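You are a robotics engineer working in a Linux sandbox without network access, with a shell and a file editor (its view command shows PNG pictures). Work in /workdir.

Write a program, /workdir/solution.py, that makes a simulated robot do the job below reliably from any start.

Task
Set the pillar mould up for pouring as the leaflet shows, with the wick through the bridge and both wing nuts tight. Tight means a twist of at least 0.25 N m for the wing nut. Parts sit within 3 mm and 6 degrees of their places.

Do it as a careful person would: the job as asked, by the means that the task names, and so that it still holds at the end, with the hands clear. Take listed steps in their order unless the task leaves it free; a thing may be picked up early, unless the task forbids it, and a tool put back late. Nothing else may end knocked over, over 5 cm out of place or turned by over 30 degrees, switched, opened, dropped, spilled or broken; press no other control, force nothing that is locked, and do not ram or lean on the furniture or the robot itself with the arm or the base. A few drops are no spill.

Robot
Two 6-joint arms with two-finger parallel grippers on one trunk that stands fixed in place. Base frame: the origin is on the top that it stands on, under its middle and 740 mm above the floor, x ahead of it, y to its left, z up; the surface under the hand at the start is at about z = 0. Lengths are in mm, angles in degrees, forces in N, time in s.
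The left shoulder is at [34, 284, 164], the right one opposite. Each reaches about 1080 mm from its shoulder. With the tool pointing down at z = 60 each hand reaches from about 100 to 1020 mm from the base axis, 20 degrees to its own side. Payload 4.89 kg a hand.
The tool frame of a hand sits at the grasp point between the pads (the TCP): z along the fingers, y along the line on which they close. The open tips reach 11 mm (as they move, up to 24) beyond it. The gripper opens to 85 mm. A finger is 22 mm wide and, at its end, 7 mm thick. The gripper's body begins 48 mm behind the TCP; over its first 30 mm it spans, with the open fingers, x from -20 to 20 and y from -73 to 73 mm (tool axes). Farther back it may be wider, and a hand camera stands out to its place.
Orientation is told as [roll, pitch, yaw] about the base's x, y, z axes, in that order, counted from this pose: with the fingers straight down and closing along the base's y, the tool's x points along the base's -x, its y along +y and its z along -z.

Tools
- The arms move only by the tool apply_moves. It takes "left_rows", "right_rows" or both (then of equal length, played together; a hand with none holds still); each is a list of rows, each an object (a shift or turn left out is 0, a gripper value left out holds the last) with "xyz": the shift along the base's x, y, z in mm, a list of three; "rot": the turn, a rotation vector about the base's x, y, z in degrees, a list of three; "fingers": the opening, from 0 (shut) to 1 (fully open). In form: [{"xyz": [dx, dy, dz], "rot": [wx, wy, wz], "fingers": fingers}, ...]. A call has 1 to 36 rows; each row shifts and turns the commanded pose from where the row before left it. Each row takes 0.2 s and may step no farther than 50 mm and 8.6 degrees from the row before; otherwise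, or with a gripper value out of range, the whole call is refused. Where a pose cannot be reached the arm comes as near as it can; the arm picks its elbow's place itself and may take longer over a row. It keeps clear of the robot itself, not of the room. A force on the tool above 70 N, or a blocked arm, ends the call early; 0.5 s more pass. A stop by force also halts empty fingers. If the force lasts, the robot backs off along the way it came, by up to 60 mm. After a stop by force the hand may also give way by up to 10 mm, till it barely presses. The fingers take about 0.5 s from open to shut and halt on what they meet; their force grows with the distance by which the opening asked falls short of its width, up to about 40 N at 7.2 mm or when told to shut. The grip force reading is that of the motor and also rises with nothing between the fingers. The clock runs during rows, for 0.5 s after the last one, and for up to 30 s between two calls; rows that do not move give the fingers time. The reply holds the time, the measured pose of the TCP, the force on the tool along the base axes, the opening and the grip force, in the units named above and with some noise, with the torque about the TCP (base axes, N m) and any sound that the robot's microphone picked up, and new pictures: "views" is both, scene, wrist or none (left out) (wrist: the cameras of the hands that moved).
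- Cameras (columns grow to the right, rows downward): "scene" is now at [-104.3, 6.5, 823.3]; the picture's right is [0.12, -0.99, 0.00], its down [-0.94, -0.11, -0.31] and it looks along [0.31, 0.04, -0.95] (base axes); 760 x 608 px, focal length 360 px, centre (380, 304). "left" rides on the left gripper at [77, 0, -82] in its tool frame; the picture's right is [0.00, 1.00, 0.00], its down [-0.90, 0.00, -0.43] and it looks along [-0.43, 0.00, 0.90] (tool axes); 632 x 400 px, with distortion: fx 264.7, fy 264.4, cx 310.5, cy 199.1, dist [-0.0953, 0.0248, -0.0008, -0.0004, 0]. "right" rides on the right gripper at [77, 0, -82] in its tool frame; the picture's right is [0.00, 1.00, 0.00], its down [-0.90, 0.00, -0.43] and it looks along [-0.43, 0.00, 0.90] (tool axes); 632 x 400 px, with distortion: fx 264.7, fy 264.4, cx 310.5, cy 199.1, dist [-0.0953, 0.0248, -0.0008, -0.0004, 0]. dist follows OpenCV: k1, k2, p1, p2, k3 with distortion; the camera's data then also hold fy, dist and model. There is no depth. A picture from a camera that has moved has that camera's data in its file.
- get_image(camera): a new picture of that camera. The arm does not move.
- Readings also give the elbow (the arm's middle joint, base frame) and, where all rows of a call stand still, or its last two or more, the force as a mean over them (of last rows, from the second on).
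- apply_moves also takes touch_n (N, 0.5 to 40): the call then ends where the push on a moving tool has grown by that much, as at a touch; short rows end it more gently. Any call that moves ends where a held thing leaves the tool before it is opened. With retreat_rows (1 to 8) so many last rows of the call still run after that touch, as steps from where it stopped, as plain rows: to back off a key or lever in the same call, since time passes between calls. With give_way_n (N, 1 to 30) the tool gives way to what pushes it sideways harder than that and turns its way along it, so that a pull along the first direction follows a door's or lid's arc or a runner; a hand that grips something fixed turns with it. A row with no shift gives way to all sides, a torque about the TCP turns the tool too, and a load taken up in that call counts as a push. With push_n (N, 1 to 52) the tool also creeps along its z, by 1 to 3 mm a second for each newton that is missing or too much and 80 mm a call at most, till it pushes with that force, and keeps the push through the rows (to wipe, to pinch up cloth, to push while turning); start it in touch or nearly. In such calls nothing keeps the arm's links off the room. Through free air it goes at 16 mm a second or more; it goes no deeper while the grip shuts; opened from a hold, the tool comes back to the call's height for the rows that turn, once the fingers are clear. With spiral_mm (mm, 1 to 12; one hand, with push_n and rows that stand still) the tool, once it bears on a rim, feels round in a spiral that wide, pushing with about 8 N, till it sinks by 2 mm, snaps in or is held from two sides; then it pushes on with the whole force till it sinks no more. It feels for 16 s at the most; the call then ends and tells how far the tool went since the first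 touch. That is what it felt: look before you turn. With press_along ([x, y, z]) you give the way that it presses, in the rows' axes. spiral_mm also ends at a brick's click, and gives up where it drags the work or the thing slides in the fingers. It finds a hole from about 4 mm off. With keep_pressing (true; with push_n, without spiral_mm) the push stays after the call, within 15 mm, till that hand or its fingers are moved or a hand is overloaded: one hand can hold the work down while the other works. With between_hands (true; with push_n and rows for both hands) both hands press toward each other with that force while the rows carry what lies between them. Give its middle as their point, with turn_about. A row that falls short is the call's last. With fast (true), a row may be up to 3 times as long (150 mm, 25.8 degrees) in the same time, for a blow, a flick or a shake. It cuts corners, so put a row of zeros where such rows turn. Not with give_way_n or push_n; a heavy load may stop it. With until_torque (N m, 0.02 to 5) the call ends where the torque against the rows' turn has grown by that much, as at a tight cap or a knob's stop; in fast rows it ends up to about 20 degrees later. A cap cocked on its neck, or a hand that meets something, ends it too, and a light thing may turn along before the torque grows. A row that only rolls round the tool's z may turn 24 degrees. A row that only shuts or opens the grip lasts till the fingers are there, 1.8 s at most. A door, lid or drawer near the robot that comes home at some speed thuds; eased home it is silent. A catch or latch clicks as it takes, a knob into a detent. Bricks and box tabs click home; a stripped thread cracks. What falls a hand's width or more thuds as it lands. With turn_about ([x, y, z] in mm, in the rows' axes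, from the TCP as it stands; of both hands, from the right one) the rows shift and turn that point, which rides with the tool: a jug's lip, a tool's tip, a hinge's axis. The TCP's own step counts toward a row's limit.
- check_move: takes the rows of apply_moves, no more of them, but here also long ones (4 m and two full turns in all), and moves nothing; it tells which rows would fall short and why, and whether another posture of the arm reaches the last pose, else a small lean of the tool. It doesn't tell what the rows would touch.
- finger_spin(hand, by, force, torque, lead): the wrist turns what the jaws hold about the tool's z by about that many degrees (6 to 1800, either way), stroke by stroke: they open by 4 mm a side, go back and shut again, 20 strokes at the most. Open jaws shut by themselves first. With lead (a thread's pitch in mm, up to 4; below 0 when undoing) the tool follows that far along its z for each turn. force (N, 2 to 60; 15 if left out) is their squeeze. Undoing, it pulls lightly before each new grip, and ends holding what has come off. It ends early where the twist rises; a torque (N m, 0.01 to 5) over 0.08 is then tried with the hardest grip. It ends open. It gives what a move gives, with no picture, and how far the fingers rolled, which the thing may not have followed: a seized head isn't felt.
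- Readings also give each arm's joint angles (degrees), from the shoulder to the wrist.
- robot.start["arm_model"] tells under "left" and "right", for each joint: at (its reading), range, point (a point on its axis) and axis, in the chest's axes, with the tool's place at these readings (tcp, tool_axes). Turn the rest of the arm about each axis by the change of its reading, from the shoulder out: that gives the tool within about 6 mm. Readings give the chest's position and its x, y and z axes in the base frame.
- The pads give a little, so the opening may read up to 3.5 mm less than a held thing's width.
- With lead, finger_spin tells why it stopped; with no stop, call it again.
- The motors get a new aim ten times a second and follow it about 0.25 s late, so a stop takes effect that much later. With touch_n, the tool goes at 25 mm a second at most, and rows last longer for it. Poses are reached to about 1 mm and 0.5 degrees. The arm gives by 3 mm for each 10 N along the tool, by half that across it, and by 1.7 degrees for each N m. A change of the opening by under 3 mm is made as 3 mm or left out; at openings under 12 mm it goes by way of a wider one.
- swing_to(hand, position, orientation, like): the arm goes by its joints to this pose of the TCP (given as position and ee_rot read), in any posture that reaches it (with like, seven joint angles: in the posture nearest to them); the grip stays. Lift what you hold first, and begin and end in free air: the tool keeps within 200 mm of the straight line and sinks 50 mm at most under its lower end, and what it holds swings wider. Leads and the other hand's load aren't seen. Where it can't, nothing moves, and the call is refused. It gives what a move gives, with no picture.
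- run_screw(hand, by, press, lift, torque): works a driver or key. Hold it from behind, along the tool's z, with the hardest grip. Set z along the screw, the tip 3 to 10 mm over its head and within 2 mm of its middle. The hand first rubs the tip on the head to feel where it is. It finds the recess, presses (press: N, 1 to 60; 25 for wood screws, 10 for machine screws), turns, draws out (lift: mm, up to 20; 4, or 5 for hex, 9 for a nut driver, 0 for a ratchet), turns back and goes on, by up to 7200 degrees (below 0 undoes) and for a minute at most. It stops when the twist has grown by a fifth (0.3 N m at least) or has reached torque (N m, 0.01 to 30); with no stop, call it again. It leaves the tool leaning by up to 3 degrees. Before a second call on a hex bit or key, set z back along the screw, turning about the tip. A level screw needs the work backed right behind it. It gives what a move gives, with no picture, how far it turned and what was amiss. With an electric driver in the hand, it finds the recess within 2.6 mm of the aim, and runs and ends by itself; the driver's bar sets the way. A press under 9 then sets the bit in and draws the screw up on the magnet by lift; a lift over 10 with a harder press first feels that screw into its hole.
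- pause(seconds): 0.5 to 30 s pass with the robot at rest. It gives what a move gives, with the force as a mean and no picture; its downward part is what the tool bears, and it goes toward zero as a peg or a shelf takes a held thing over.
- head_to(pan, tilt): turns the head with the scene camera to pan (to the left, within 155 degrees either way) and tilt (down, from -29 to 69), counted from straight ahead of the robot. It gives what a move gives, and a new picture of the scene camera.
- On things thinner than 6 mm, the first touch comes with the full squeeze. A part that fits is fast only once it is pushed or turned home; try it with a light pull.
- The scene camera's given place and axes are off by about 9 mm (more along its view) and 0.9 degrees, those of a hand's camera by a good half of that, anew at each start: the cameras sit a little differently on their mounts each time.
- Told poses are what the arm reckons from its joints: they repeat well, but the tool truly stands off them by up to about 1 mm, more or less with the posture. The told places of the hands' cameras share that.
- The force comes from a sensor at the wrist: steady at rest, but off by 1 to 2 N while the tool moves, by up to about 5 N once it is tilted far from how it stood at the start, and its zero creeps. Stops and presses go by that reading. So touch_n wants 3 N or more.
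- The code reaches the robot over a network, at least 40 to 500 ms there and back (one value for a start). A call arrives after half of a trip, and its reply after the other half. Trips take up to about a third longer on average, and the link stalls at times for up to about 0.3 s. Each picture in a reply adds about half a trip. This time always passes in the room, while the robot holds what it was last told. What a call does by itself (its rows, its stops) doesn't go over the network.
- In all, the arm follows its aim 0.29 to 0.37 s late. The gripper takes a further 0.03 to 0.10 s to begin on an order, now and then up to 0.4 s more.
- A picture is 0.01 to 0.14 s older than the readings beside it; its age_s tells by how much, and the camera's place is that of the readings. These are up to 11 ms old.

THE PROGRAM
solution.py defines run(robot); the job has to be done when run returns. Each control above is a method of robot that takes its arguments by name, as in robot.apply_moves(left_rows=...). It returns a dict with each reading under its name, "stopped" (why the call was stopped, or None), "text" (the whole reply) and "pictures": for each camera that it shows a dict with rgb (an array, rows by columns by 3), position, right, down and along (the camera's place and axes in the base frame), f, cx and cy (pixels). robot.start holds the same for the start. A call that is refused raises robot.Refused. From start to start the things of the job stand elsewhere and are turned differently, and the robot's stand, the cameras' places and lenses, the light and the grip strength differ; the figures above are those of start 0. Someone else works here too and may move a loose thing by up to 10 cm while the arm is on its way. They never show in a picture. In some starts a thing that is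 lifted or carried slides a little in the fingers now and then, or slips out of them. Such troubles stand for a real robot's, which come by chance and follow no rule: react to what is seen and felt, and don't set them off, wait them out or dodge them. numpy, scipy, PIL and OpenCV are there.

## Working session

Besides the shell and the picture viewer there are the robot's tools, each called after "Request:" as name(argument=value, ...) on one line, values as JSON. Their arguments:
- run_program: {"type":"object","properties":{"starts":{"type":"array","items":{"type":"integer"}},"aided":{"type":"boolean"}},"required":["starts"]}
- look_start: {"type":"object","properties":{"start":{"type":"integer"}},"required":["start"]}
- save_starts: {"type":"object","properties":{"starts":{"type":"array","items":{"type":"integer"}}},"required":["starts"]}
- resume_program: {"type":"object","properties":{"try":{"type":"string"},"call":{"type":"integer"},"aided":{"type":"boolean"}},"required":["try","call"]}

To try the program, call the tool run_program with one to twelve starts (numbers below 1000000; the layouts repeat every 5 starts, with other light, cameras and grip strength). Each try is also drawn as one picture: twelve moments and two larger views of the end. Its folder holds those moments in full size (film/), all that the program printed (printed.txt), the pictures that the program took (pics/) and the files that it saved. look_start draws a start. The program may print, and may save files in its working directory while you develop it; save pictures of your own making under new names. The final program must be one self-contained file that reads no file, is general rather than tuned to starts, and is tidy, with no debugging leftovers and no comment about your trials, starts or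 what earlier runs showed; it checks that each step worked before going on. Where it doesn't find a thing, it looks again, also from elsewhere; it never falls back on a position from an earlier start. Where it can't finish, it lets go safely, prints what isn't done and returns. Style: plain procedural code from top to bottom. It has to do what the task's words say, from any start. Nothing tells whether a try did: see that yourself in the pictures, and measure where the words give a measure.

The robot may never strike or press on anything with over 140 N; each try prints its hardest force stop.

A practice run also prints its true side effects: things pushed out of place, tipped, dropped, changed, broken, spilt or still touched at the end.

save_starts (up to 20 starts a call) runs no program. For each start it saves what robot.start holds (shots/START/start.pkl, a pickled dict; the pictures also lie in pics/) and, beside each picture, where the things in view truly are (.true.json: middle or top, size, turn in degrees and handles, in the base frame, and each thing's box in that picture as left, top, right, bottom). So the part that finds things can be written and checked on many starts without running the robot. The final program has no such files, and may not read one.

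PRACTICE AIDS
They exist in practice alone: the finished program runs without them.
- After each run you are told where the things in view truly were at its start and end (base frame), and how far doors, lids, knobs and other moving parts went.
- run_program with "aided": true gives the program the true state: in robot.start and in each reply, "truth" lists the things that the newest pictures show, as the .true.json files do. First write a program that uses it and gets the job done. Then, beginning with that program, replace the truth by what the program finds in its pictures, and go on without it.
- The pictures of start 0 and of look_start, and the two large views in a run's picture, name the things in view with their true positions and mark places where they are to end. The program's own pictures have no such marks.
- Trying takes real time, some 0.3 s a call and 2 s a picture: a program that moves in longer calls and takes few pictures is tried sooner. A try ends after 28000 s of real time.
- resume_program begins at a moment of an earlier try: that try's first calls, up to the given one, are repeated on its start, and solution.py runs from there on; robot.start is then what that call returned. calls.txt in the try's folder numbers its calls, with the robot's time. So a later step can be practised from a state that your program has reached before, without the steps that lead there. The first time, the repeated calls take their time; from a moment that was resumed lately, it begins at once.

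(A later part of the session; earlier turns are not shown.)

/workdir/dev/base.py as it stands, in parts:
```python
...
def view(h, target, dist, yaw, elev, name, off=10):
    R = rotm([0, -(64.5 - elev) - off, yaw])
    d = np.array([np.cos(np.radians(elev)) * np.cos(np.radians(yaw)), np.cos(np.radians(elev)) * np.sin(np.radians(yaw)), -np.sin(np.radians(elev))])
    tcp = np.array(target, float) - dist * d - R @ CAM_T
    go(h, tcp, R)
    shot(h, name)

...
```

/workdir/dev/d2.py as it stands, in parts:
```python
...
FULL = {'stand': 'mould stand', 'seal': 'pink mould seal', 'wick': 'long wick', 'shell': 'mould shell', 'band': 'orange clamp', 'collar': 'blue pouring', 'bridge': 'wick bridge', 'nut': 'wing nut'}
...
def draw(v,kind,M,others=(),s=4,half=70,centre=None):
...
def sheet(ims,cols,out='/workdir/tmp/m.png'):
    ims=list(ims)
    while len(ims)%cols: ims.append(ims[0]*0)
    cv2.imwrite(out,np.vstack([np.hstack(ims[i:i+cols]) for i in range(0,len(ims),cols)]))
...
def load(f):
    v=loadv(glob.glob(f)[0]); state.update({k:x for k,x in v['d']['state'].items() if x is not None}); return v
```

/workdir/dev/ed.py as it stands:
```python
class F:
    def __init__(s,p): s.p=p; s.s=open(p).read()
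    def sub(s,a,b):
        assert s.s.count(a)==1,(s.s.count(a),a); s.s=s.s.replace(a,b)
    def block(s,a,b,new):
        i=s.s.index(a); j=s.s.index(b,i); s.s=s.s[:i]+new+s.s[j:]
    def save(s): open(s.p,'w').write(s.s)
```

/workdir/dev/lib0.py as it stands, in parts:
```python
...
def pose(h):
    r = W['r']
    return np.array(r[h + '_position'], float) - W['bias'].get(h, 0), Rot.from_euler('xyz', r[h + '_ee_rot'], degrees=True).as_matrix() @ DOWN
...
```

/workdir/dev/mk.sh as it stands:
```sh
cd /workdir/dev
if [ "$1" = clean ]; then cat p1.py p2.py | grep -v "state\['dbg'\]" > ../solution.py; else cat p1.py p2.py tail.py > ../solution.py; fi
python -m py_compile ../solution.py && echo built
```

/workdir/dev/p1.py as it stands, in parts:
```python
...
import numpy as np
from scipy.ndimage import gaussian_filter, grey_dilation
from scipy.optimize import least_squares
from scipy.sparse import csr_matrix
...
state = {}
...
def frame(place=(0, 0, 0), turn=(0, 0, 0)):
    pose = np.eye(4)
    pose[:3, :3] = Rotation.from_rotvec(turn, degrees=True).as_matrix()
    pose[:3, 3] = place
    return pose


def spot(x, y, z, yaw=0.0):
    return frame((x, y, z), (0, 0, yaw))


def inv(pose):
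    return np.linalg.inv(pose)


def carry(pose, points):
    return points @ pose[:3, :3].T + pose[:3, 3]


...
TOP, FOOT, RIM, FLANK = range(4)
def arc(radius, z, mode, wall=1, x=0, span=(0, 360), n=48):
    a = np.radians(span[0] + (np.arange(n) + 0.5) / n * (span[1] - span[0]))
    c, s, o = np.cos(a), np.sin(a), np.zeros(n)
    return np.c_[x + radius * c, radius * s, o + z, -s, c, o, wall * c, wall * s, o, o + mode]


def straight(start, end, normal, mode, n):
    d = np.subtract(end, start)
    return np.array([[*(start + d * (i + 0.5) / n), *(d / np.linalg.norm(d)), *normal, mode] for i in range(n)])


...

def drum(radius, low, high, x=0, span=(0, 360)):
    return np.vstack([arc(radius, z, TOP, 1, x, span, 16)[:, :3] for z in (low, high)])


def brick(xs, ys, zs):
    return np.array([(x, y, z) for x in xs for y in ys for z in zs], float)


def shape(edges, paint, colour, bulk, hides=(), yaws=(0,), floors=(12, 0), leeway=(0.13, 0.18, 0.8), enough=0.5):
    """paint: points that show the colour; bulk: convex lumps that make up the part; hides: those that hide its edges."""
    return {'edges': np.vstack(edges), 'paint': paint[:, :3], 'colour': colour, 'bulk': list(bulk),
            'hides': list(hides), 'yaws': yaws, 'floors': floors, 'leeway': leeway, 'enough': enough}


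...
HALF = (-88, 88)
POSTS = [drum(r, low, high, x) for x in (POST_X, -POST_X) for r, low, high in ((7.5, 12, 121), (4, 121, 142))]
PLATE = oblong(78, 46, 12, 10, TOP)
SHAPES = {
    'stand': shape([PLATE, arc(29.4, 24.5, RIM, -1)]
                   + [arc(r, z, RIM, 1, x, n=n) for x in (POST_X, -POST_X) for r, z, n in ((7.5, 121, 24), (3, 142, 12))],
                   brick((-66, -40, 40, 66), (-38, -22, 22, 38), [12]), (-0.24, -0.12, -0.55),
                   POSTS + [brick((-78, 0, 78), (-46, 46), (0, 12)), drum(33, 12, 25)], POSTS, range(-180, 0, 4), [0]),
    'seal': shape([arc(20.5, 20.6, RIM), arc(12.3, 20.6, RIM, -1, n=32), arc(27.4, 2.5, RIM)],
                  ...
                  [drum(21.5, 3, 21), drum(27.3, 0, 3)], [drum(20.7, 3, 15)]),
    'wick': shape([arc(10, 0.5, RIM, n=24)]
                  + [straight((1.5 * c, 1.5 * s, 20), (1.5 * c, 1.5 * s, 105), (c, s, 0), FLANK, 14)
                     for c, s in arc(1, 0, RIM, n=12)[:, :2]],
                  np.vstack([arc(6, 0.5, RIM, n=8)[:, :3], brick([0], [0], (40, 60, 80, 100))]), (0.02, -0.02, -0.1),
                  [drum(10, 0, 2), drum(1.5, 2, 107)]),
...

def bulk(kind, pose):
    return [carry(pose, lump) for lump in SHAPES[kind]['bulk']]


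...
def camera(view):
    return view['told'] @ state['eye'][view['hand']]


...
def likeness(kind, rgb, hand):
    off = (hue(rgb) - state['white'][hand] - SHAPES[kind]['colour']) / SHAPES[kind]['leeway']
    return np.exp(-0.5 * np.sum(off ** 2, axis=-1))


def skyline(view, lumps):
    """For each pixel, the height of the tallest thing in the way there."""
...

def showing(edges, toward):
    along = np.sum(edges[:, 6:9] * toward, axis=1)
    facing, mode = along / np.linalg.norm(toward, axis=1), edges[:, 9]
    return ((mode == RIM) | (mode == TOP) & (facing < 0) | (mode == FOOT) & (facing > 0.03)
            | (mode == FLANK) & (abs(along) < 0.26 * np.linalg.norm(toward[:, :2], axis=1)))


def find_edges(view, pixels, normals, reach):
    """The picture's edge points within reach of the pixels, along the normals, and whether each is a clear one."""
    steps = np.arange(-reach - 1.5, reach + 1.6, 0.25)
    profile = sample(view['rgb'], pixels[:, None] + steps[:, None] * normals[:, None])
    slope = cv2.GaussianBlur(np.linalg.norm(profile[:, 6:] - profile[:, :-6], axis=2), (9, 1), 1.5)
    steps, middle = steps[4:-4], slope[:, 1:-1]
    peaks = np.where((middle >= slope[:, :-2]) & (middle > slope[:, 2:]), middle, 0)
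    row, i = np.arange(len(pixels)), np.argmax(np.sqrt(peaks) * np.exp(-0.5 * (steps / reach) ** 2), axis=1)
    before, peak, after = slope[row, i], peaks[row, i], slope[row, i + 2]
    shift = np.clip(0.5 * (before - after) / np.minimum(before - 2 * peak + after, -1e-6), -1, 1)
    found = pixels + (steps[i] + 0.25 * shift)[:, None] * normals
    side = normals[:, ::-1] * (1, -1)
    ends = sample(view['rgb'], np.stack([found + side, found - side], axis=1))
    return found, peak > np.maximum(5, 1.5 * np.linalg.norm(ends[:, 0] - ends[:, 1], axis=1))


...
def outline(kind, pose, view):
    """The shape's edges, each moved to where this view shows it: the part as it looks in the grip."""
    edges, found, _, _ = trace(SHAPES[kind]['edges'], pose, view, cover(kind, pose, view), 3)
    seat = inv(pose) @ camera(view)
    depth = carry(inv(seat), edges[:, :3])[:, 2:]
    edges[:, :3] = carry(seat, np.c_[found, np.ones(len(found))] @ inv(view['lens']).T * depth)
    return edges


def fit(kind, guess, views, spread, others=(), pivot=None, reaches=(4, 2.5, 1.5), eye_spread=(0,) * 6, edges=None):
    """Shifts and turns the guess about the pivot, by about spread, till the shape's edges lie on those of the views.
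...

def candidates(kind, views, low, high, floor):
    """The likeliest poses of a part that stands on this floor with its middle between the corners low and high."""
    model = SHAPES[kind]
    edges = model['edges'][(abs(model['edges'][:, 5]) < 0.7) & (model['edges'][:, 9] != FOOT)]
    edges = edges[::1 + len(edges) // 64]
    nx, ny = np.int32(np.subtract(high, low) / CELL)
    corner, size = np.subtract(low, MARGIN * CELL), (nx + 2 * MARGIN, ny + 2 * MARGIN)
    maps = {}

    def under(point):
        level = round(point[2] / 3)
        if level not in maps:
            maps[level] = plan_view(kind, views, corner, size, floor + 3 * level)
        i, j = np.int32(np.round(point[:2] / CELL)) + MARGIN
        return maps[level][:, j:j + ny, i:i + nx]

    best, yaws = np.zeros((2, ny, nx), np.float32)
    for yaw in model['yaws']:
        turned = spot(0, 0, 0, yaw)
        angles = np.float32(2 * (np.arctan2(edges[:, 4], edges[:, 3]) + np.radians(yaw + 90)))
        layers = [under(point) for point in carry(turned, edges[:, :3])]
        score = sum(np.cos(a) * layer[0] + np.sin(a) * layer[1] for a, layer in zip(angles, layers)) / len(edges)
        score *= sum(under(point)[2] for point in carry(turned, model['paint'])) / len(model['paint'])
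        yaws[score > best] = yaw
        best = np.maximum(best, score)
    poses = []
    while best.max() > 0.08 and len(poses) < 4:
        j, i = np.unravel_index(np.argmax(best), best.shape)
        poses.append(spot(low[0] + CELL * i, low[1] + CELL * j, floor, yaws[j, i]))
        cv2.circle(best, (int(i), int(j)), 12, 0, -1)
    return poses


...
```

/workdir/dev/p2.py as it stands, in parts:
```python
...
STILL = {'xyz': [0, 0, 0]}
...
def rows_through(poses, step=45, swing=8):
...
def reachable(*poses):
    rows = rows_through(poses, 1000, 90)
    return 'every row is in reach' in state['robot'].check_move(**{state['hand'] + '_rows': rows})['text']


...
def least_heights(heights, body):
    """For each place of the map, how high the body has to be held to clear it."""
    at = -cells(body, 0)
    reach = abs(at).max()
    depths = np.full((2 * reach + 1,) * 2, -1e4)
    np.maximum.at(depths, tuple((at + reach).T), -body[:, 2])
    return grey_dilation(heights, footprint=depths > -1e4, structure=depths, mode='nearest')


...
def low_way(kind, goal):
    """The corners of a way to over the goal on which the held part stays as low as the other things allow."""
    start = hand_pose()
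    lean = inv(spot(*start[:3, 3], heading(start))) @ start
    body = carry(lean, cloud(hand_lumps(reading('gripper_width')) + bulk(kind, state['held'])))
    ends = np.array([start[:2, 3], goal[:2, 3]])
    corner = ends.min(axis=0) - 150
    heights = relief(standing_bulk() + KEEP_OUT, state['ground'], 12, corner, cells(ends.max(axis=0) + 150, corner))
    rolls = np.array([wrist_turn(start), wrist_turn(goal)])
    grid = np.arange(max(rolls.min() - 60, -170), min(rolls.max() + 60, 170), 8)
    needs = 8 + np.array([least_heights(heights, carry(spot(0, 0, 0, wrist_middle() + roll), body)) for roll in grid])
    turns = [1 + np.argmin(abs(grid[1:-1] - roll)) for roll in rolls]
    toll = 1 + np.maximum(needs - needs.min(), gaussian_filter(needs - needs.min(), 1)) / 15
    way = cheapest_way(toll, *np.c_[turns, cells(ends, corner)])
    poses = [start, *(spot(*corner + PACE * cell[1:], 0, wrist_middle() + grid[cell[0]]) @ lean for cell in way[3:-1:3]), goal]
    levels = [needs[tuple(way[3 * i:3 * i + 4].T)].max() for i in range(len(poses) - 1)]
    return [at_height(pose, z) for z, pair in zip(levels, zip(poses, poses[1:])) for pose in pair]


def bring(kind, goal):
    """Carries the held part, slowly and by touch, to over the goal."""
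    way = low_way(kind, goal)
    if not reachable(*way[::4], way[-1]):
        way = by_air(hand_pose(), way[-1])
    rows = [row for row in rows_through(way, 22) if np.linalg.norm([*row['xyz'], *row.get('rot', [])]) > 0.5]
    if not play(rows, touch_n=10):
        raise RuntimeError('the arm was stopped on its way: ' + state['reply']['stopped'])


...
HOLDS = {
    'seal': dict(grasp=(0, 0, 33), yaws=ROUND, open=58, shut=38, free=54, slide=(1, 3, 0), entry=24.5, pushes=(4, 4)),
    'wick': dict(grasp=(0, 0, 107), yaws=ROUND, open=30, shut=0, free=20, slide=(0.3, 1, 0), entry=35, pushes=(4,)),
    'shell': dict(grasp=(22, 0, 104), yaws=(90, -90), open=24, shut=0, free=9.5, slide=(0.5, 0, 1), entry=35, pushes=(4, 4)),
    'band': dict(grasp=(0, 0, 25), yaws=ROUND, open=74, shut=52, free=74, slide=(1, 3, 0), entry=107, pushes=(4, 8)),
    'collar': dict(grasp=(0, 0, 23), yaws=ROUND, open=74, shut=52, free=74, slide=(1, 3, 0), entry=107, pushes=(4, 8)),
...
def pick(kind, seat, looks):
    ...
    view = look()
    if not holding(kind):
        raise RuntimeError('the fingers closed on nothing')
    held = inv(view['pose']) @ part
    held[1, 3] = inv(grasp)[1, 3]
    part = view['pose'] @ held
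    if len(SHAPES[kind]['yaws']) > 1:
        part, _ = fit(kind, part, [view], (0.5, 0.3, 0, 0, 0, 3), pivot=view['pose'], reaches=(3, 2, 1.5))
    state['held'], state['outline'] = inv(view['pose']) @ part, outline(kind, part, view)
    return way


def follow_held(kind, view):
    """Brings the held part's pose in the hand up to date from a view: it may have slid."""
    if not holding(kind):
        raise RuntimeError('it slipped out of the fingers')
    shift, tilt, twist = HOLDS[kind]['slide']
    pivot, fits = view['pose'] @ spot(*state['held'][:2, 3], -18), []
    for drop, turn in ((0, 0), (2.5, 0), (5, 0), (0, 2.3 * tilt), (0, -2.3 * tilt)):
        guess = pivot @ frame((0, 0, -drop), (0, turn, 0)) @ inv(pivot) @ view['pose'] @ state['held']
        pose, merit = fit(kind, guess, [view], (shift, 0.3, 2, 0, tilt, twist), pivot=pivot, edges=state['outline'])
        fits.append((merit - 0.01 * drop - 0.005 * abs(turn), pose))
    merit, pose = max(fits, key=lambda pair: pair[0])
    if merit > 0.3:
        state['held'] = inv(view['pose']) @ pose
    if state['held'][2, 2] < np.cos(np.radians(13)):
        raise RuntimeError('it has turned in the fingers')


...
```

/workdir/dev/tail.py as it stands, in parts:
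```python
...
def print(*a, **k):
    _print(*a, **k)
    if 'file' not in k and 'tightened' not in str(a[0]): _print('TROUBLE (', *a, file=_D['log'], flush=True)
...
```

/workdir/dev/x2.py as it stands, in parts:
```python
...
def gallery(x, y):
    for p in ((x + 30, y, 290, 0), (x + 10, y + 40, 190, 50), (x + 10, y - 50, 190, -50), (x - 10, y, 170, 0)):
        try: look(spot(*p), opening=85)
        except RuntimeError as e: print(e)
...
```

Request:
run_program(starts=[18,19,10,21,22], aided=true)

```text
start 18: the program ran to its end; ended at 1103 s after 462 calls; force stops 0; side effects: none; picture: runs/035_start18/film.png
truly, at the start (base frame, mm): mould stand middle [152.0, 19.0, 71.0], turned -88.0 degrees; pink mould seal middle [162.0, 298.0, 23.0], turned -100.0 degrees; long wick middle [147.0, 216.0, 66.0], turned -100.0 degrees; mould shell middle [258.0, 287.0, 57.0], turned -100.0 degrees; mould shell middle [242.0, 200.0, 57.0], turned -100.0 degrees; orange clamp band middle [169.0, -139.0, 20.0], turned -100.0 degrees; blue pouring collar middle [154.0, -230.0, 23.0], turned -100.0 degrees; wick bridge middle [246.0, -199.0, 24.0], turned -100.0 degrees; wing nut middle [97.0, -133.0, 22.0], turned -100.0 degrees; wing nut middle [84.0, -212.0, 22.0], turned -100.0 degrees; pillar mould leaflet middle [476.0, 30.0, 133.0], turned -101.0 degrees
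truly, at the end (base frame, mm): mould stand middle [152.0, 19.0, 71.0], turned -88.0 degrees; pink mould seal middle [153.0, 19.0, 25.0], turned 174.0 degrees; long wick middle [152.0, 18.0, 85.0], turned -145.0 degrees; mould shell middle [139.0, 18.0, 62.0], turned 92.0 degrees; mould shell middle [167.0, 19.0, 62.0], turned -88.0 degrees; orange clamp band middle [153.0, 19.0, 69.0], turned -67.0 degrees; blue pouring collar middle [153.0, 19.0, 110.0], turned -98.0 degrees; wick bridge middle [153.0, 18.0, 125.0], turned -89.0 degrees; wing nut middle [154.0, -37.0, 139.0], turned 11.0 degrees; wing nut middle [85.0, -213.0, 22.0], turned -100.0 degrees; pillar mould leaflet middle [476.0, 30.0, 133.0], turned -101.0 degrees; shell board middle [207.0, 252.0, 7.0], turned -100.0 degrees
nut: tightened to 0.73 N m
nut: the rows must be a list of 1 to 36 entries
nut: the rows must be a list of 1 to 36 entries
nut: the rows must be a list of 1 to 36 entries
nut: the rows must be a list of 1 to 36 entries
nut: the rows must be a list of 1 to 36 entries
nut: the rows must be a list of 1 to 36 entries
nut: the rows must be a list of 1 to 36 entries
Stopped: the nut could not be mounted. Not done: nut

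start 19: the program ran to its end; ended at 1114 s after 429 calls; force stops 0; side effects: none; picture: runs/035_start19/film.png
truly, at the start (base frame, mm): mould stand middle [143.0, 19.0, 71.0], turned -90.0 degrees; pink mould seal middle [151.0, 292.0, 23.0], turned -103.0 degrees; long wick middle [132.0, 210.0, 66.0], turned -103.0 degrees; mould shell middle [246.0, 277.0, 57.0], turned -103.0 degrees; mould shell middle [226.0, 191.0, 57.0], turned -103.0 degrees; orange clamp band middle [91.0, -157.0, 20.0], turned -74.0 degrees; blue pouring collar middle [116.0, -246.0, 23.0], turned -74.0 degrees; wick bridge middle [186.0, -178.0, 24.0], turned -74.0 degrees; wing nut middle [23.0, -183.0, 22.0], turned -74.0 degrees; wing nut middle [46.0, -260.0, 22.0], turned -74.0 degrees; pillar mould leaflet middle [462.0, 125.0, 133.0], turned -81.0 degrees; room door lever middle [563.0, 711.0, 281.0], turned to -0.0 degrees (shut 0.0, open 40.0)
truly, at the end (base frame, mm): mould stand middle [142.0, 18.0, 71.0], turned -90.0 degrees; pink mould seal middle [143.0, 18.0, 25.0], turned 169.0 degrees; long wick middle [143.0, 18.0, 85.0], turned -146.0 degrees; mould shell middle [129.0, 18.0, 62.0], turned 90.0 degrees; mould shell middle [156.0, 18.0, 62.0], turned -90.0 degrees; orange clamp band middle [142.0, 18.0, 69.0], turned -47.0 degrees; blue pouring collar middle [142.0, 18.0, 110.0], turned -45.0 degrees; wick bridge middle [142.0, 18.0, 125.0], turned -91.0 degrees; wing nut middle [142.0, -38.0, 139.0], turned 28.0 degrees; wing nut middle [44.0, -261.0, 22.0], turned -83.0 degrees; pillar mould leaflet middle [462.0, 125.0, 133.0], turned -81.0 degrees; shell board middle [193.0, 244.0, 7.0], turned -103.0 degrees
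truly, parts that move: room door lever turns from 0 (shut) to 40 (open) degrees: -0 at the start, -0 to -0 on the way, -0 at the end
nut: tightened to 0.64 N m
nut: the rows must be a list of 1 to 36 entries
nut: the rows must be a list of 1 to 36 entries
nut: the rows must be a list of 1 to 36 entries
nut: the arm was stopped on its way: stopped in row 2 (left hand): the held thing left the tool; the commanded pose is now the measured one
nut: the rows must be a list of 1 to 36 entries
nut: the rows must be a list of 1 to 36 entries
nut: the rows must be a list of 1 to 36 entries
Stopped: the nut could not be mounted. Not done: nut

start 10: the program ran to its end; ended at 984 s after 245 calls; force stops 0; side effects: none; picture: runs/035_start10/film.png
truly, at the start (base frame, mm): mould stand middle [188.0, 30.0, 71.0], turned -85.0 degrees; pink mould seal middle [113.0, 287.0, 23.0], turned -86.0 degrees; long wick middle [119.0, 203.0, 66.0], turned -86.0 degrees; mould shell middle [208.0, 300.0, 57.0], turned -86.0 degrees; mould shell middle [215.0, 212.0, 57.0], turned -86.0 degrees; orange clamp band middle [103.0, -167.0, 20.0], turned -83.0 degrees; blue pouring collar middle [113.0, -259.0, 23.0], turned -83.0 degrees; wick bridge middle [193.0, -203.0, 24.0], turned -83.0 degrees; wing nut middle [32.0, -182.0, 22.0], turned -83.0 degrees; wing nut middle [41.0, -261.0, 22.0], turned -83.0 degrees; pillar mould leaflet middle [441.0, 61.0, 133.0], turned -101.0 degrees
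truly, at the end (base frame, mm): mould stand middle [188.0, 30.0, 71.0], turned -85.0 degrees; pink mould seal middle [187.0, 30.0, 25.0], turned 178.0 degrees; long wick middle [188.0, 29.0, 85.0], turned -120.0 degrees; mould shell middle [201.0, 31.0, 62.0], turned -84.0 degrees; mould shell middle [293.0, 210.0, 21.0], turned -95.0 degrees; orange clamp band middle [103.0, -167.0, 20.0], turned -83.0 degrees; blue pouring collar middle [113.0, -259.0, 23.0], turned -83.0 degrees; wick bridge middle [193.0, -203.0, 24.0], turned -83.0 degrees; wing nut middle [32.0, -182.0, 22.0], turned -83.0 degrees; wing nut middle [41.0, -261.0, 22.0], turned -83.0 degrees; pillar mould leaflet middle [441.0, 61.0, 133.0], turned -101.0 degrees; shell board middle [167.0, 253.0, 7.0], turned -86.0 degrees
shell: the arm was stopped on its way: stopped in row 4 (right hand): the held thing left the tool; the commanded pose is now the measured one
shell: it was not found standing anywhere
shell: it was not found standing anywhere
shell: it is not where it was seen
shell: it was not found standing anywhere
shell: it was not found standing anywhere
shell: it was not found standing anywhere
shell: it was not found standing anywhere
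Stopped: the shell could not be mounted. Not done: shell, band, collar, bridge, nut, nut

start 21: the program ran to its end; ended at 476 s after 190 calls; force stops 0; side effects: none; picture: runs/035_start21/film.png
truly, at the start (base frame, mm): mould stand middle [201.0, 7.0, 71.0], turned -57.0 degrees; pink mould seal middle [175.0, 294.0, 23.0], turned -110.0 degrees; long wick middle [147.0, 215.0, 66.0], turned -110.0 degrees; mould shell middle [267.0, 267.0, 57.0], turned -110.0 degrees; mould shell middle [237.0, 184.0, 57.0], turned -110.0 degrees; orange clamp band middle [105.0, -184.0, 20.0], turned -84.0 degrees; blue pouring collar middle [115.0, -276.0, 23.0], turned -84.0 degrees; wick bridge middle [195.0, -221.0, 24.0], turned -84.0 degrees; wing nut middle [34.0, -198.0, 22.0], turned -84.0 degrees; pillar mould leaflet middle [483.0, 58.0, 133.0], turned -88.0 degrees; shell board middle [211.0, 240.0, 7.0], turned -110.0 degrees
truly, at the end (base frame, mm): mould stand middle [201.0, 7.0, 71.0], turned -57.0 degrees; pink mould seal middle [173.0, 295.0, 23.0], turned -110.0 degrees; long wick middle [146.0, 215.0, 66.0], turned -110.0 degrees; mould shell middle [267.0, 267.0, 57.0], turned -110.0 degrees; mould shell middle [237.0, 184.0, 57.0], turned -110.0 degrees; orange clamp band middle [105.0, -184.0, 20.0], turned -84.0 degrees; blue pouring collar middle [115.0, -276.0, 23.0], turned -84.0 degrees; wick bridge middle [195.0, -221.0, 24.0], turned -84.0 degrees; wing nut middle [34.0, -198.0, 22.0], turned -84.0 degrees; wing nut middle [42.0, -278.0, 22.0], turned -84.0 degrees; pillar mould leaflet middle [483.0, 58.0, 133.0], turned -88.0 degrees; collar board middle [118.0, -229.0, 11.0], turned -84.0 degrees
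seal: the rows must be a list of 1 to 36 entries
seal: the rows must be a list of 1 to 36 entries
seal: the rows must be a list of 1 to 36 entries
seal: the rows must be a list of 1 to 36 entries
seal: the rows must be a list of 1 to 36 entries
seal: the rows must be a list of 1 to 36 entries
seal: the rows must be a list of 1 to 36 entries
Stopped: the seal could not be mounted. Not done: seal, wick, shell, shell, band, collar, bridge, nut, nut

start 22: the program ran to its end; ended at 1309 s after 562 calls; force stops 0; side effects: none; picture: runs/035_start22/film.png
truly, at the start (base frame, mm): mould stand middle [148.0, 25.0, 71.0], turned -90.0 degrees; pink mould seal middle [89.0, 267.0, 23.0], turned -81.0 degrees; long wick middle [102.0, 184.0, 66.0], turned -81.0 degrees; mould shell middle [183.0, 287.0, 57.0], turned -81.0 degrees; mould shell middle [196.0, 200.0, 57.0], turned -81.0 degrees; orange clamp band middle [99.0, -139.0, 20.0], turned -87.0 degrees; blue pouring collar middle [104.0, -231.0, 23.0], turned -87.0 degrees; wick bridge middle [188.0, -180.0, 24.0], turned -87.0 degrees; wing nut middle [28.0, -149.0, 22.0], turned -87.0 degrees; wing nut middle [32.0, -229.0, 22.0], turned -87.0 degrees; pillar mould leaflet middle [482.0, -74.0, 133.0], turned -82.0 degrees; room door lever middle [563.0, 711.0, 281.0], turned to -0.0 degrees (shut 0.0, open 40.0)
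truly, at the end (base frame, mm): mould stand middle [146.0, 24.0, 71.0], turned -90.0 degrees; pink mould seal middle [146.0, 24.0, 25.0], turned -93.0 degrees; mould shell middle [132.0, 25.0, 62.0], turned 89.0 degrees; mould shell middle [160.0, 24.0, 62.0], turned -90.0 degrees; orange clamp band middle [146.0, 24.0, 69.0], turned -87.0 degrees; blue pouring collar middle [146.0, 24.0, 110.0], turned -86.0 degrees; wick bridge middle [147.0, 24.0, 125.0], turned -91.0 degrees; wing nut middle [146.0, -32.0, 139.0], turned 31.0 degrees; wing nut middle [30.0, -229.0, 22.0], turned -88.0 degrees; pillar mould leaflet middle [482.0, -74.0, 133.0], turned -82.0 degrees; shell board middle [146.0, 237.0, 7.0], turned -81.0 degrees
truly, parts that move: room door lever turns from 0 (shut) to 40 (open) degrees: -0 at the start, -0 to -0 on the way, -0 at the end
wick: it would not go onto its seat
nut: tightened to 0.63 N m
nut: the rows must be a list of 1 to 36 entries
nut: the rows must be a list of 1 to 36 entries
nut: the rows must be a list of 1 to 36 entries
nut: the rows must be a list of 1 to 36 entries
nut: the rows must be a list of 1 to 36 entries
nut: the rows must be a list of 1 to 36 entries
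nut: the rows must be a list of 1 to 36 entries
Stopped: the nut could not be mounted. Not done: nut
```

```bash
cd /workdir; grep -B4 -A1 "left the tool" runs/035_start10/log.txt | cut -c1-220 | head -12; grep -h "WAY" runs/035_start{18,22}/log.txt | cut -c1-200 | uniq | head -30; awk '/===== wick/,/===== shell/' runs/035_start22/log.txt | grep -v "fit find" | grep -v "fit follow_held" | cut -c1-190 | head -60
```

```text
   grip 3 ok [223.1 211.9 115.6] yaw 94 F [-0.8  0.1  1.4] Tz -0.02 w 6.0 
LOOK 034_shell_pick t 227.9 [223.1 211.9 115.6] yaw 94 w 6.0
   fit pick shell q 0.77 [201.3 209.9  12. ] moved [-0.2 -0.4 -0. ] [-0.  -0.   0.5] err [ 0.9 -0.9 -0. ] yaw -0 tilt 0
   WAY shell ground 34.0 [43, 43, 43, 43, 43, 43, 43, 43, 43, 43, 43, 43, 43]
   bring 17 stopped in row 4 (right hand): the held thing left the tool; the comma [226.6 195.4 146. ] yaw 90 F [-1.4  0.5 -0.1] Tz -0.01 w 0.0 
TROUBLE ( shell: the arm was stopped on its way: stopped in row 4 (right hand): the held thing left the tool; the commanded pose is now the measured one
LOOK 035_shell_seated t 238.8 [188.   29.5 200.3] yaw 90 w 0.0
   WAY seal ground 34.0 [42, 42, 42, 42, 42, 42, 42, 42, 42, 42, 42, 42, 42, 42, 42, 42, 42, 42, 42, 42, 42, 42, 46, 95, 100, 101, 101]
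   WAY wick ground 34.0 [42, 42, 42, 42, 42, 42, 42, 42, 42, 42, 42, 42, 42, 43, 43, 43]
   WAY shell ground 34.0 [42, 42, 42, 42, 42, 42, 42, 42, 42, 42, 42, 42, 43]
   WAY shell ground 34.0 [43, 43, 43, 43, 43, 43, 43, 43, 43, 43, 43, 43, 43, 43, 43, 43, 43, 43, 43, 43, 43, 43, 43, 43, 43]
   WAY band ground 20 [28, 28, 28, 30, 36, 36, 28, 28, 28, 28, 28, 28, 61, 78, 109, 136, 146, 146, 146, 146]
   WAY collar ground 20 [28, 28, 28, 28, 32, 36, 36, 36, 36, 36, 28, 28, 28, 28, 28, 28, 48, 73, 111, 115, 142, 146, 146, 146]
   WAY bridge ground 20 [28, 28, 28, 28, 28, 28, 28, 28, 28, 28, 28, 55, 90, 124, 129, 141, 150, 150]
   WAY nut ground 20 [44, 28, 28, 28, 28, 28, 28, 28, 31, 44, 52, 135, 150, 150]
   WAY nut ground 20 [28, 28, 28, 28, 28, 28, 28, 28, 28, 28, 28, 28, 28, 28, 28, 28, 28, 28, 28, 28, 28, 28, 28, 28, 28, 28, 28, 28, 28, 28, 28, 32, 32, 54, 54, 136, 150, 150]
   WAY nut ground 20 [28]
   WAY nut ground 20 [28, 28, 28, 28, 28, 28, 28, 28, 28, 28, 28, 28, 28, 28, 28, 28, 28, 28, 28, 28, 28, 28, 28, 28, 28, 28, 28, 28, 28, 28, 28, 30, 31, 52, 53, 135, 150, 150]
   WAY nut ground 20 [28]
   WAY nut ground 20 [28, 28, 28, 28, 28, 28, 28, 28, 28, 28, 28, 28, 28, 28, 28, 28, 28, 28, 28, 28, 28, 28, 28, 28, 28, 28, 28, 28, 28, 28, 28, 28, 31, 53, 53, 97, 150, 150, 150]
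   WAY nut ground 20 [28]
   WAY nut ground 20 [28, 28, 28, 28, 28, 28, 28, 28, 28, 28, 28, 28, 28, 28, 28, 28, 28, 28, 28, 28, 28, 28, 28, 28, 28, 28, 28, 28, 28, 28, 28, 32, 32, 54, 54, 136, 150, 150]
   WAY nut ground 20 [28]
   WAY nut ground 20 [28, 28, 28, 28, 28, 28, 28, 28, 28, 28, 28, 28, 28, 28, 28, 28, 28, 28, 28, 28, 28, 28, 28, 28, 28, 28, 28, 28, 28, 28, 28, 31, 31, 53, 53, 135, 150, 150]
   WAY nut ground 20 [28]
   WAY nut ground 20 [28, 28, 28, 28, 28, 28, 28, 28, 28, 28, 28, 28, 28, 28, 28, 28, 28, 28, 28, 28, 28, 28, 28, 28, 28, 28, 28, 28, 28, 28, 28, 31, 44, 53, 53, 137, 150, 150]
   WAY nut ground 20 [28]
   WAY nut ground 20 [28, 28, 28, 28, 28, 28, 28, 28, 28, 28, 28, 28, 28, 28, 28, 28, 28, 28, 28, 28, 28, 28, 28, 28, 28, 28, 28, 28, 28, 28, 28, 31, 31, 53, 53, 135, 150, 150]
   WAY nut ground 20 [28]
   WAY seal ground 34.0 [43, 43, 43, 43, 43, 43, 43, 43, 43, 43, 43, 43, 43, 43, 43, 43, 43, 43, 43, 43, 79, 101, 101, 101]
   WAY wick ground 34.0 [42, 42, 42, 42, 42, 42, 42, 42, 42, 42, 43, 43, 43]
   WAY wick ground 34.0 [44, 44, 44, 43, 43, 43, 43, 43, 43, 43, 43, 43, 43, 43]
   WAY wick ground 34.0 [42, 42, 42, 42, 42, 42, 42, 42, 42, 42, 43, 43, 43]
   WAY shell ground 34.0 [42, 42, 42, 42, 42, 42, 42, 42, 42, 43, 43, 43]
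   WAY shell ground 34.0 [42, 42, 42, 42, 42, 42, 42, 42, 42, 42, 42, 42, 42, 42, 42, 42, 42, 42, 42, 42, 42, 42, 42, 42, 43, 43]
   WAY band ground 20 [28, 45, 45, 67, 150, 150, 150, 150, 150, 150, 150, 146]
   WAY collar ground 20 [28, 32, 36, 36, 36, 36, 36, 36, 36, 32, 28, 28, 28, 28, 28, 73, 111, 115, 142, 146, 146, 146]
===== wick
LOOK 020_wick_look_from t 135.1 [149.6 230.3 289.9] yaw 90 w 85.1
   PLAN wick yaw 90 lean [0. 0. 0.] gap 32
LOOK 021_wick_pick t 143.8 [ 61.5 208.7 209.6] yaw 90 w 30.4
LOOK 022_wick_pick t 146.1 [102.1 183.9 154. ] yaw 90 w 30.4
   fit <genexpr> wick q 0.75 [101.9 183.5  12. ] moved [ 0.1 -0.2  0. ] [0. 0. 0.] err [-0.1 -0.5  0. ] yaw 81 tilt 0
   fit <genexpr> wick q 0.60 [101.8 183.3   0. ] moved [-0.  -1.9  0. ] [0. 0. 0.] err [ -0.2  -0.7 -12. ] yaw 81 tilt 0
   fit refit wick q 0.81 [101.8 183.5  12. ] moved [-0.1  0.   0. ] [0. 0. 0.] err [-0.2 -0.5  0. ] yaw 81 tilt 0
LOOK 023_wick_pick t 150.2 [102.5 182.9 118.9] yaw 90 w 30.4
   fit refit wick q 0.72 [101.8 183.6  12. ] moved [0.  0.1 0. ] [0. 0. 0.] err [-0.2 -0.4  0. ] yaw 81 tilt 0
   grip 3 ok [102.2 183.  118.9] yaw 90 F [-0.6 -0.3  0.4] Tz 0.00 w 2.7 
LOOK 024_wick_pick t 156.4 [102.2 183.  118.9] yaw 90 w 2.7
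   WAY wick ground 34.0 [42, 42, 42, 42, 42, 42, 42, 42, 42, 42, 43, 43, 43]
   bring 22 ok [147.9  24.7 150. ] yaw 48 F [-0.4 -0.5 -0.2] Tz -0.02 w 2.7 
LOOK 025_wick_put t 169.3 [147.8  24.7 149.9] yaw 48 w 2.7
   HELD wick [  -1.2   -0.4 -103.9] [0.  1.2 0. ] true [  -0.3    0.8 -106.9] yaw -170 tilt 0
   fit follow_stand stand q 0.77 [148.5  24.8   0. ] moved [ 0.1 -0.1  0. ] [0. 0. 0.] err [ 0.5 -0.2  0. ] yaw 0 tilt 0
   fit follow_stand stand q 0.77 [148.5  24.8   0. ] moved [ 0.1 -0.1  0. ] [0. 0. 0.] err [ 0.5 -0.2  0. ] yaw 0 tilt 0
LOOK 026_wick_put t 172.2 [147.7  24.3 146.9] yaw 48 w 2.7
   HELD wick [  -1.7   -0.1 -102.3] [0.  1.5 0. ] true [  -0.6    0.7 -106.9] yaw -170 tilt 1
   fit follow_stand stand q 0.72 [148.4  25.1   0. ] moved [-0.2 -0.2  0. ] [0.  0.  0.1] err [0.4 0.1 0. ] yaw 0 tilt 0
   fit follow_stand stand q 0.72 [148.4  25.1   0. ] moved [-0.2 -0.1  0. ] [0.  0.  0.1] err [0.4 0.1 0. ] yaw 0 tilt 0
   sink 16 stopped in row 8 (right hand): the force on the tool changed by as muc [147.5  24.  139.4] yaw 48 F [-0.1 -0.7  0.6] Tz -0.02 w 2.7 
LOOK 027_wick_lower_onto t 180.4 [147.6  24.  139.6] yaw 48 w 2.7
   HELD wick [  -1.6   -0.4 -102.8] [0.  1.4 0. ] true [  -1.3    0.5 -107.6] yaw -170 tilt 2
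LOOK 028_wick_put t 184.5 [147.3  25.2 145.5] yaw 48 w 2.7
   HELD wick [  -2.3   -0.1 -101.3] [0.  1.8 0. ] true [  -1.7    1.6 -107.5] yaw -170 tilt 1
   fit follow_stand stand q 0.76 [148.3  24.9   0. ] moved [ 0.2 -0.   0. ] [ 0.   0.  -0.1] err [ 0.3 -0.1  0. ] yaw 0 tilt 0
   fit follow_stand stand q 0.75 [148.3  24.9   0. ] moved [ 0.2 -0.   0. ] [ 0.   0.  -0.1] err [ 0.3 -0.1  0. ] yaw 0 tilt 0
   sink 15 stopped in row 8 (right hand): the force on the tool changed by as muc [147.8  23.7 137.8] yaw 48 F [-0.3 -0.2  1.2] Tz -0.01 w 2.7 
LOOK 029_wick_lower_onto t 192.8 [147.8  23.8 137.8] yaw 48 w 2.7
   HELD wick [  -2.8    0.1 -101.4] [0.  2.1 0. ] true [  -1.9    1.7 -106.8] yaw -169 tilt 1
LOOK 030_wick_put t 197.0 [148.1  24.2 143. ] yaw 48 w 2.7
   HELD wick [  -2.6   -0.1 -101.5] [0. 2. 0.] true [  -2.3    1.1 -107. ] yaw -169 tilt 1
   fit follow_stand stand q 0.78 [148.4  24.9   0. ] moved [0.  0.1 0. ] [ 0.  0. -0.] err [ 0.4 -0.1  0. ] yaw 0 tilt 0
   fit follow_stand stand q 0.76 [148.4  24.9   0. ] moved [0.1 0.1 0. ] [0. 0. 0.] err [ 0.4 -0.1  0. ] yaw 0 tilt 0
   sink 15 stopped in row 9 (right hand): the force on the tool changed by as muc [147.3  23.8 137.9] yaw 48 F [-0.5 -0.3  1.2] Tz -0.01 w 2.7 
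LOOK 031_wick_lower_onto t 205.4 [147.3  23.8 138. ] yaw 48 w 2.7
   HELD wick [  -2.8   -0.2 -101. ] [0.  2.2 0. ] true [  -1.4    0.8 -107. ] yaw -169 tilt 1
LOOK 032_wick_put t 209.5 [147.1  25.1 142.9] yaw 48 w 2.7
   HELD wick [  -3.4   -0.3 -100.8] [0.  2.5 0. ] true [  -2.9    1.1 -106.9] yaw -169 tilt 2
   fit follow_stand stand q 0.71 [148.3  25.    0. ] moved [-0.1 -0.1  0. ] [0. 0. 0.] err [ 0.3 -0.   0. ] yaw 0 tilt 0
   fit follow_stand stand q 0.71 [148.3  25.    0. ] moved [-0.1 -0.1  0. ] [0. 0. 0.] err [ 0.3 -0.   0. ] yaw 0 tilt 0
   sink 15 stopped in row 7 (right hand): the force on the tool changed by as muc [147.5  23.9 139.3] yaw 48 F [-0.9 -0.8  0.3] Tz -0.01 w 2.7 
LOOK 033_wick_lower_onto t 217.4 [147.3  23.8 139.4] yaw 48 w 2.7
   HELD wick [  -4.    -0.2 -100.1] [0.  2.9 0. ] true [  -2.8    1.1 -107.4] yaw -169 tilt 2
LOOK 034_wick_put t 221.6 [147.2  24.5 142.4] yaw 48 w 2.7
   HELD wick [ -4.5  -0.1 -98.5] [0.  3.3 0. ] true [  -2.9    0.5 -107.4] yaw -169 tilt 2
   fit follow_stand stand q 0.78 [148.4  25.    0. ] moved [0.  0.1 0. ] [0. 0. 0.] err [ 0.4 -0.   0. ] yaw 0 tilt 0
   fit follow_stand stand q 0.78 [148.4  25.    0. ] moved [0.  0.1 0. ] [0. 0. 0.] err [ 0.4 -0.   0. ] yaw 0 tilt 0
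   sink 15 stopped in row 4 (right hand): the force on the tool changed by as muc [147.6  23.3 139.9] yaw 48 F [-0.7 -0.5  0.4] Tz -0.03 w 2.7 
LOOK 035_wick_lower_onto t 229.1 [147.6  23.4 140. ] yaw 48 w 2.7
   HELD wick [ -5.2  -0.3 -99.1] [0.  3.8 0. ] true [  -4.3    0.5 -106.9] yaw -168 tilt 2
TROUBLE ( wick: it would not go onto its seat
   WAY wick ground 34.0 [44, 44, 44, 43, 43, 43, 43, 43, 43, 43, 43, 43, 43, 43]
   bring 22 ok [102.1 184.9 141.5] yaw 90 F [-0.8 -0.3 -0.1] Tz -0.01 w 2.7 
   sink 27 stopped in row 26 (right hand): the force on the tool changed by as mu [102.  184.7 119.1] yaw 90 F [-0.5  0.2  1.1] Tz -0.01 w 2.7 
   grip 3 ok [102.  184.7 119.1] yaw 90 F [-0.4  0.1  0.6] Tz -0.01 w 30.0 
LOOK 036_wick_seated t 256.8 [148.2  25.2 199.8] yaw 90 w 30.0
   fit follow_stand stand q 0.78 [148.4  25.1   0. ] moved [-0.1 -0.1  0. ] [0.  0.  0.1] err [0.4 0.1 0. ] yaw 0 tilt 0
```

```bash
cd /workdir/dev; cat > /tmp/e.py <<'E'
from ed import F
f=F('p1.py')
f.sub("from scipy.ndimage import gaussian_filter, grey_dilation\n","from scipy import ndimage\n")
f.sub("""def drum(radius""","""def flanks(radius, low, high, n, span=(0, 360)):
    return np.vstack([straight((radius * c, radius * s, low), (radius * c, radius * s, high), (c, s, 0), FLANK, n)
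                      for c, s in arc(1, 0, RIM, span=span, n=round((span[1] - span[0]) / 10))[:, :2]])


def barrel(radius, low, high):
    return np.vstack([arc(radius, high, TOP), arc(radius, low, FOOT), flanks(radius, low, high, 1 + int(high - low) // 3)])


def drum(radius""")
f.block("    'wick': shape(","                  np.vstack([arc(6, 0.5","    'wick': shape([arc(10, 0.5, RIM, n=24), flanks(1.5, 20, 105, 14)],\n")
f.sub("""

def bulk(kind, pose):""","""

def fallen_shape(kind, edges, paint, turns, step):
    \"\"\"The shape as it shows from any side. turns: the ways that it may come to rest; step: that of the yaws to try.\"\"\"
    model = SHAPES[kind]
    corners, rests = np.vstack(model['bulk']), []
    middle = (corners.min(axis=0) + corners.max(axis=0)) / 2
    for turn in [(0, 0, 0), *turns]:
        rest = frame(turn=turn) @ frame(-middle)
        rest[2, 3] -= carry(rest, corners)[:, 2].min()
        rests += [rest, spot(0, 0, 0, 180) @ rest]
    return dict(model, edges=np.vstack(edges), paint=paint[:, :3], hides=[], yaws=range(0, 180, step), rests=rests, middle=middle)


def pitches(*angles):
    return [(0, angle, 0) for angle in angles]


SHAPES.update({
    'fallen seal': fallen_shape('seal', [barrel(27.3, 0, 2.8), arc(20.5, 20.6, TOP), flanks(21, 5, 19, 5)],
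                                arc(17, 10, RIM, n=12), pitches(20, 45, 72, 108, 155, 180), 15),
    'fallen wick': fallen_shape('wick', [arc(10, 0.5, RIM, n=24), flanks(1.5, 8, 105, 24)],
                                brick([0], [0], range(10, 105, 8)), pitches(25, 55, 80, 90, 100), 3),
    'fallen shell': fallen_shape('shell', [arc(25, 90, RIM, span=HALF, n=24), arc(27.3, 0, RIM, span=HALF, n=24),
                                           flanks(25, 46, 90, 12, HALF), flanks(27.3, 0, 44, 12, HALF)]
                                 + [straight((0, s * r, low), (0, s * r, low + 44), (0, s, 0), RIM, 12)
                                    for s in (1, -1) for r, low in ((27.3, 0), (25, 46))],
                                 np.vstack([arc(23.4, z, RIM, span=(-70, 70), n=5) for z in (15, 45, 75)]),
                                 pitches(-98, -88, -80, 80, 92, 98), 5),
    'fallen band': fallen_shape('band', [barrel(29, 0, 16), arc(25.4, 15.5, TOP, -1), arc(25.4, 0.5, FOOT, -1)],
                                arc(27.2, 8, RIM, n=24), pitches(18, 40, 65, 90), 15),
    'fallen collar': fallen_shape('collar', [barrel(29, 0, 22), arc(26.2, 21.5, TOP, -1), arc(25.3, 0.5, FOOT, -1)],
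                                  arc(27.2, 11, RIM, n=24), pitches(18, 40, 65, 90), 15),
    'fallen bridge': fallen_shape('bridge', [SHAPES['bridge']['edges']], brick(range(-45, 46, 18), (-4, 4), [4]),
                                  pitches(8, 20, 40, 60) + [(30, 0, 0), (90, 0, 0)], 4),
    'fallen nut': fallen_shape('nut', [arc(7.9, 0, FOOT, n=24), arc(7.8, 11, TOP, n=24)]
                               + [straight((s * a[0], 0, a[1]), (s * b[0], 0, b[1]), (0, 1, 0), RIM, 5)
                                  for s in (1, -1) for a, b in zip(WING, WING[1:])],
                               np.vstack([brick((-13, 13), [0], (10, 13, 16)), brick((-4, 4), (-5, 5), [5])]),
                               [(35, 0, 0), (75, 0, 0), (105, 0, 0), (0, 30, 0), (0, 180, 0)], 10),
})


def bulk(kind, pose):""")
f.sub("PLATE = oblong","WING = ((8, 2), (14, 6), (18.5, 14), (16.5, 20.5), (10.5, 20), (8.3, 12))\nPLATE = oblong")
f.block("def showing(","def find_edges(",'''def showing(edges, toward):
    along = np.sum(edges[:, 6:9] * toward, axis=-1)
    facing, above, mode = along / np.linalg.norm(toward, axis=-1), toward[..., 2] > 0, edges[:, 9]
    return ((mode == RIM) | (mode == TOP) & ((facing < 0.001) == above) | (mode == FOOT) & ((facing > 0.03) == above)
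            | (mode == FLANK) & (abs(along) < 0.087 * np.linalg.norm(toward[..., :2], axis=-1)))


''')
f.sub("""@ inv(view['lens']).T * depth)
    return edges""","""@ inv(view['lens']).T * depth)
    edges[:, 9] = RIM
    return edges""")
f.sub('''def candidates(kind, views, low, high, floor):
    """The likeliest poses of a part that stands on this floor with its middle between the corners low and high."""
    model = SHAPES[kind]
    edges = model['edges'][(abs(model['edges'][:, 5]) < 0.7) & (model['edges'][:, 9] != FOOT)]
''','''def candidates(kind, views, low, high, floor, rest=np.eye(4)):
    """The likeliest poses of a part that rests on this floor with its middle between the corners low and high."""
    model, up = SHAPES[kind], rest[2, :3]
    edges = model['edges'][(abs(model['edges'][:, 3:6] @ up) < 0.7) & showing(model['edges'], up)]
''')
f.sub("""        turned = spot(0, 0, 0, yaw)
        angles = np.float32(2 * (np.arctan2(edges[:, 4], edges[:, 3]) + np.radians(yaw + 90)))
""","""        turned = spot(0, 0, 0, yaw) @ rest
        tangents = edges[:, 3:6] @ turned[:3, :3].T
        angles = np.float32(2 * np.arctan2(tangents[:, 0], -tangents[:, 1]))
""")
f.sub("floor, yaws[j, i]))","floor, yaws[j, i]) @ rest)")
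f.s+='''

def tilt(pose):
    return np.degrees(np.arccos(np.clip(pose[2, 2], -1, 1)))


def changed_places(kind, view, earlier):
    """Where patches of the part's colour have come since an earlier view from the same pose, the largest first."""
    old, new, near = np.log(earlier['rgb'] + 20), np.log(view['rgb'] + 20), np.ones((3, 3))
    changed = np.maximum(new - cv2.dilate(old, near), cv2.erode(old, near) - new).max(axis=2) > 0.1
    weight = changed * likeness(kind, view['rgb'], view['hand']) * (skyline(view, []) < 0)
    patches, count = ndimage.label(cv2.dilate(np.uint8(weight > 0.3), np.ones((7, 7))))
    sizes, seat, places = ndimage.sum(weight, patches, range(1, count + 1)), camera(view), []
    for i in np.argsort(-sizes)[:np.sum(sizes > 20)]:
        row, column = ndimage.center_of_mass(weight, patches, i + 1)
        ray = seat[:3, :3] @ inv(view['lens']) @ (column, row, 1)
        places.append(seat[:2, 3] + ray[:2] * (20 - seat[2, 3]) / ray[2])
    return places


def find_any_way_up(kind, views, place, floors, others):
    """The best fitting pose and its merit for a part that rests near this place, whichever way up."""
    name = 'fallen ' + kind
    guesses = [guess for floor in floors for rest in SHAPES[name]['rests']
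               for guess in candidates(name, views, place - 40, place + 40, floor, rest)[:1]]
    fits = [(frame(), 0)]
    for reaches, keep in (((6, 3), 4), ((4, 2.5, 1.5), 1)):
        fits += [fit(name, guess, views, (3, 3, 4, 8, 8, 8), others, frame(carry(guess, SHAPES[name]['middle'])), reaches)
                 for guess in guesses]
        fits = sorted(fits, key=lambda pair: -pair[1])[:keep]
        guesses = [pose for pose, merit in fits if merit]
    return fits[0]
'''
f.save()
f=F('p2.py')
f.sub("return grey_dilation(","return ndimage.grey_dilation(")
f.sub("needs.min(), gaussian_filter(","needs.min(), ndimage.gaussian_filter(")
f.sub("""    rows = rows_through(poses, 1000, 90)
""","""    rows = [row for row in rows_through(poses, 1000, 90) if row is not STILL]
""")
f.sub("reachable(*way[::4], way[-1])","reachable(*way[::1 + len(way) // 24], way[-1])")
f.sub("""    shift, tilt, twist = HOLDS[kind]['slide']
""","""    shift, lean, twist = HOLDS[kind]['slide']
    state['held'][2, 3] = min(state['held'][2, 3], state['highest'])
""")
f.sub("(0, 2.3 * tilt), (0, -2.3 * tilt)","(0, 2.3 * lean), (0, -2.3 * lean)")
f.sub("(shift, 0.3, 2, 0, tilt, twist)","(shift, 0.3, 1, 0, lean, twist)")
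f.sub("if state['held'][2, 2] < np.cos(np.radians(13)):","if tilt(state['held']) > 13:")
f.sub("""outline(kind, part, view)
""","""outline(kind, part, view)
    state['highest'] = state['held'][2, 3]
""")
f.save()
E
PYTHONPATH=. python /tmp/e.py && sh mk.sh
cat > t24.py <<'E'
from d2 import *
import itertools
ims=[]
fs=sorted(glob.glob('/workdir/runs/033_start*/*gallery.pkl'))
for i in range(0,len(fs),4):
    vs=[load(f) for f in fs[i:i+4]]; kind=os.path.basename(fs[i]).split('_')[1]
    t=max([t for t in vs[0]['truth'] if FULL[kind] in t['name']],key=lambda t:t['tilt'])
    t0=time.time(); pose,q=find_any_way_up(kind,vs[1:],np.array(t['centre'][:2])+(9,-12),(0,12),[]); n='fallen '+kind
    print(kind,'%.1fs q %.2f'%(time.time()-t0,q),carry(pose,SHAPES[n]['middle']),'tilt %.0f'%tilt(pose),'xz %.2f'%pose[2,0],t['centre'],t['tilt'])
    ims+=[draw(v,n,pose,s=300/(2*h),half=h) for v in vs[1:] for h in [30 if kind=='nut' else 60 if kind!='shell' else 75]]
sheet(ims,5)
E
python t24.py
```

```text
built
seal 11.5s q 0.63 [265.94 169.66  22.32] tilt 178 xz 0.03 [267.0, 170.0, 23.0] 180
nut 7.3s q 0.48 [243.32 -29.9    9.53] tilt 94 xz -0.07 [243.0, -30.0, 8.0] 90
collar 9.7s q 0.58 [259.48 107.43  29.52] tilt 90 xz -1.00 [260.0, 108.0, 29.0] 90
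shell 13.2s q 0.46 [199.65 135.99  15.94] tilt 97 xz 0.99 [197.0, 125.0, 14.0] 90
seal 12.0s q 0.64 [266.47 -11.93  28.54] tilt 5 xz 0.01 [265.0, -12.0, 11.0] 180
```

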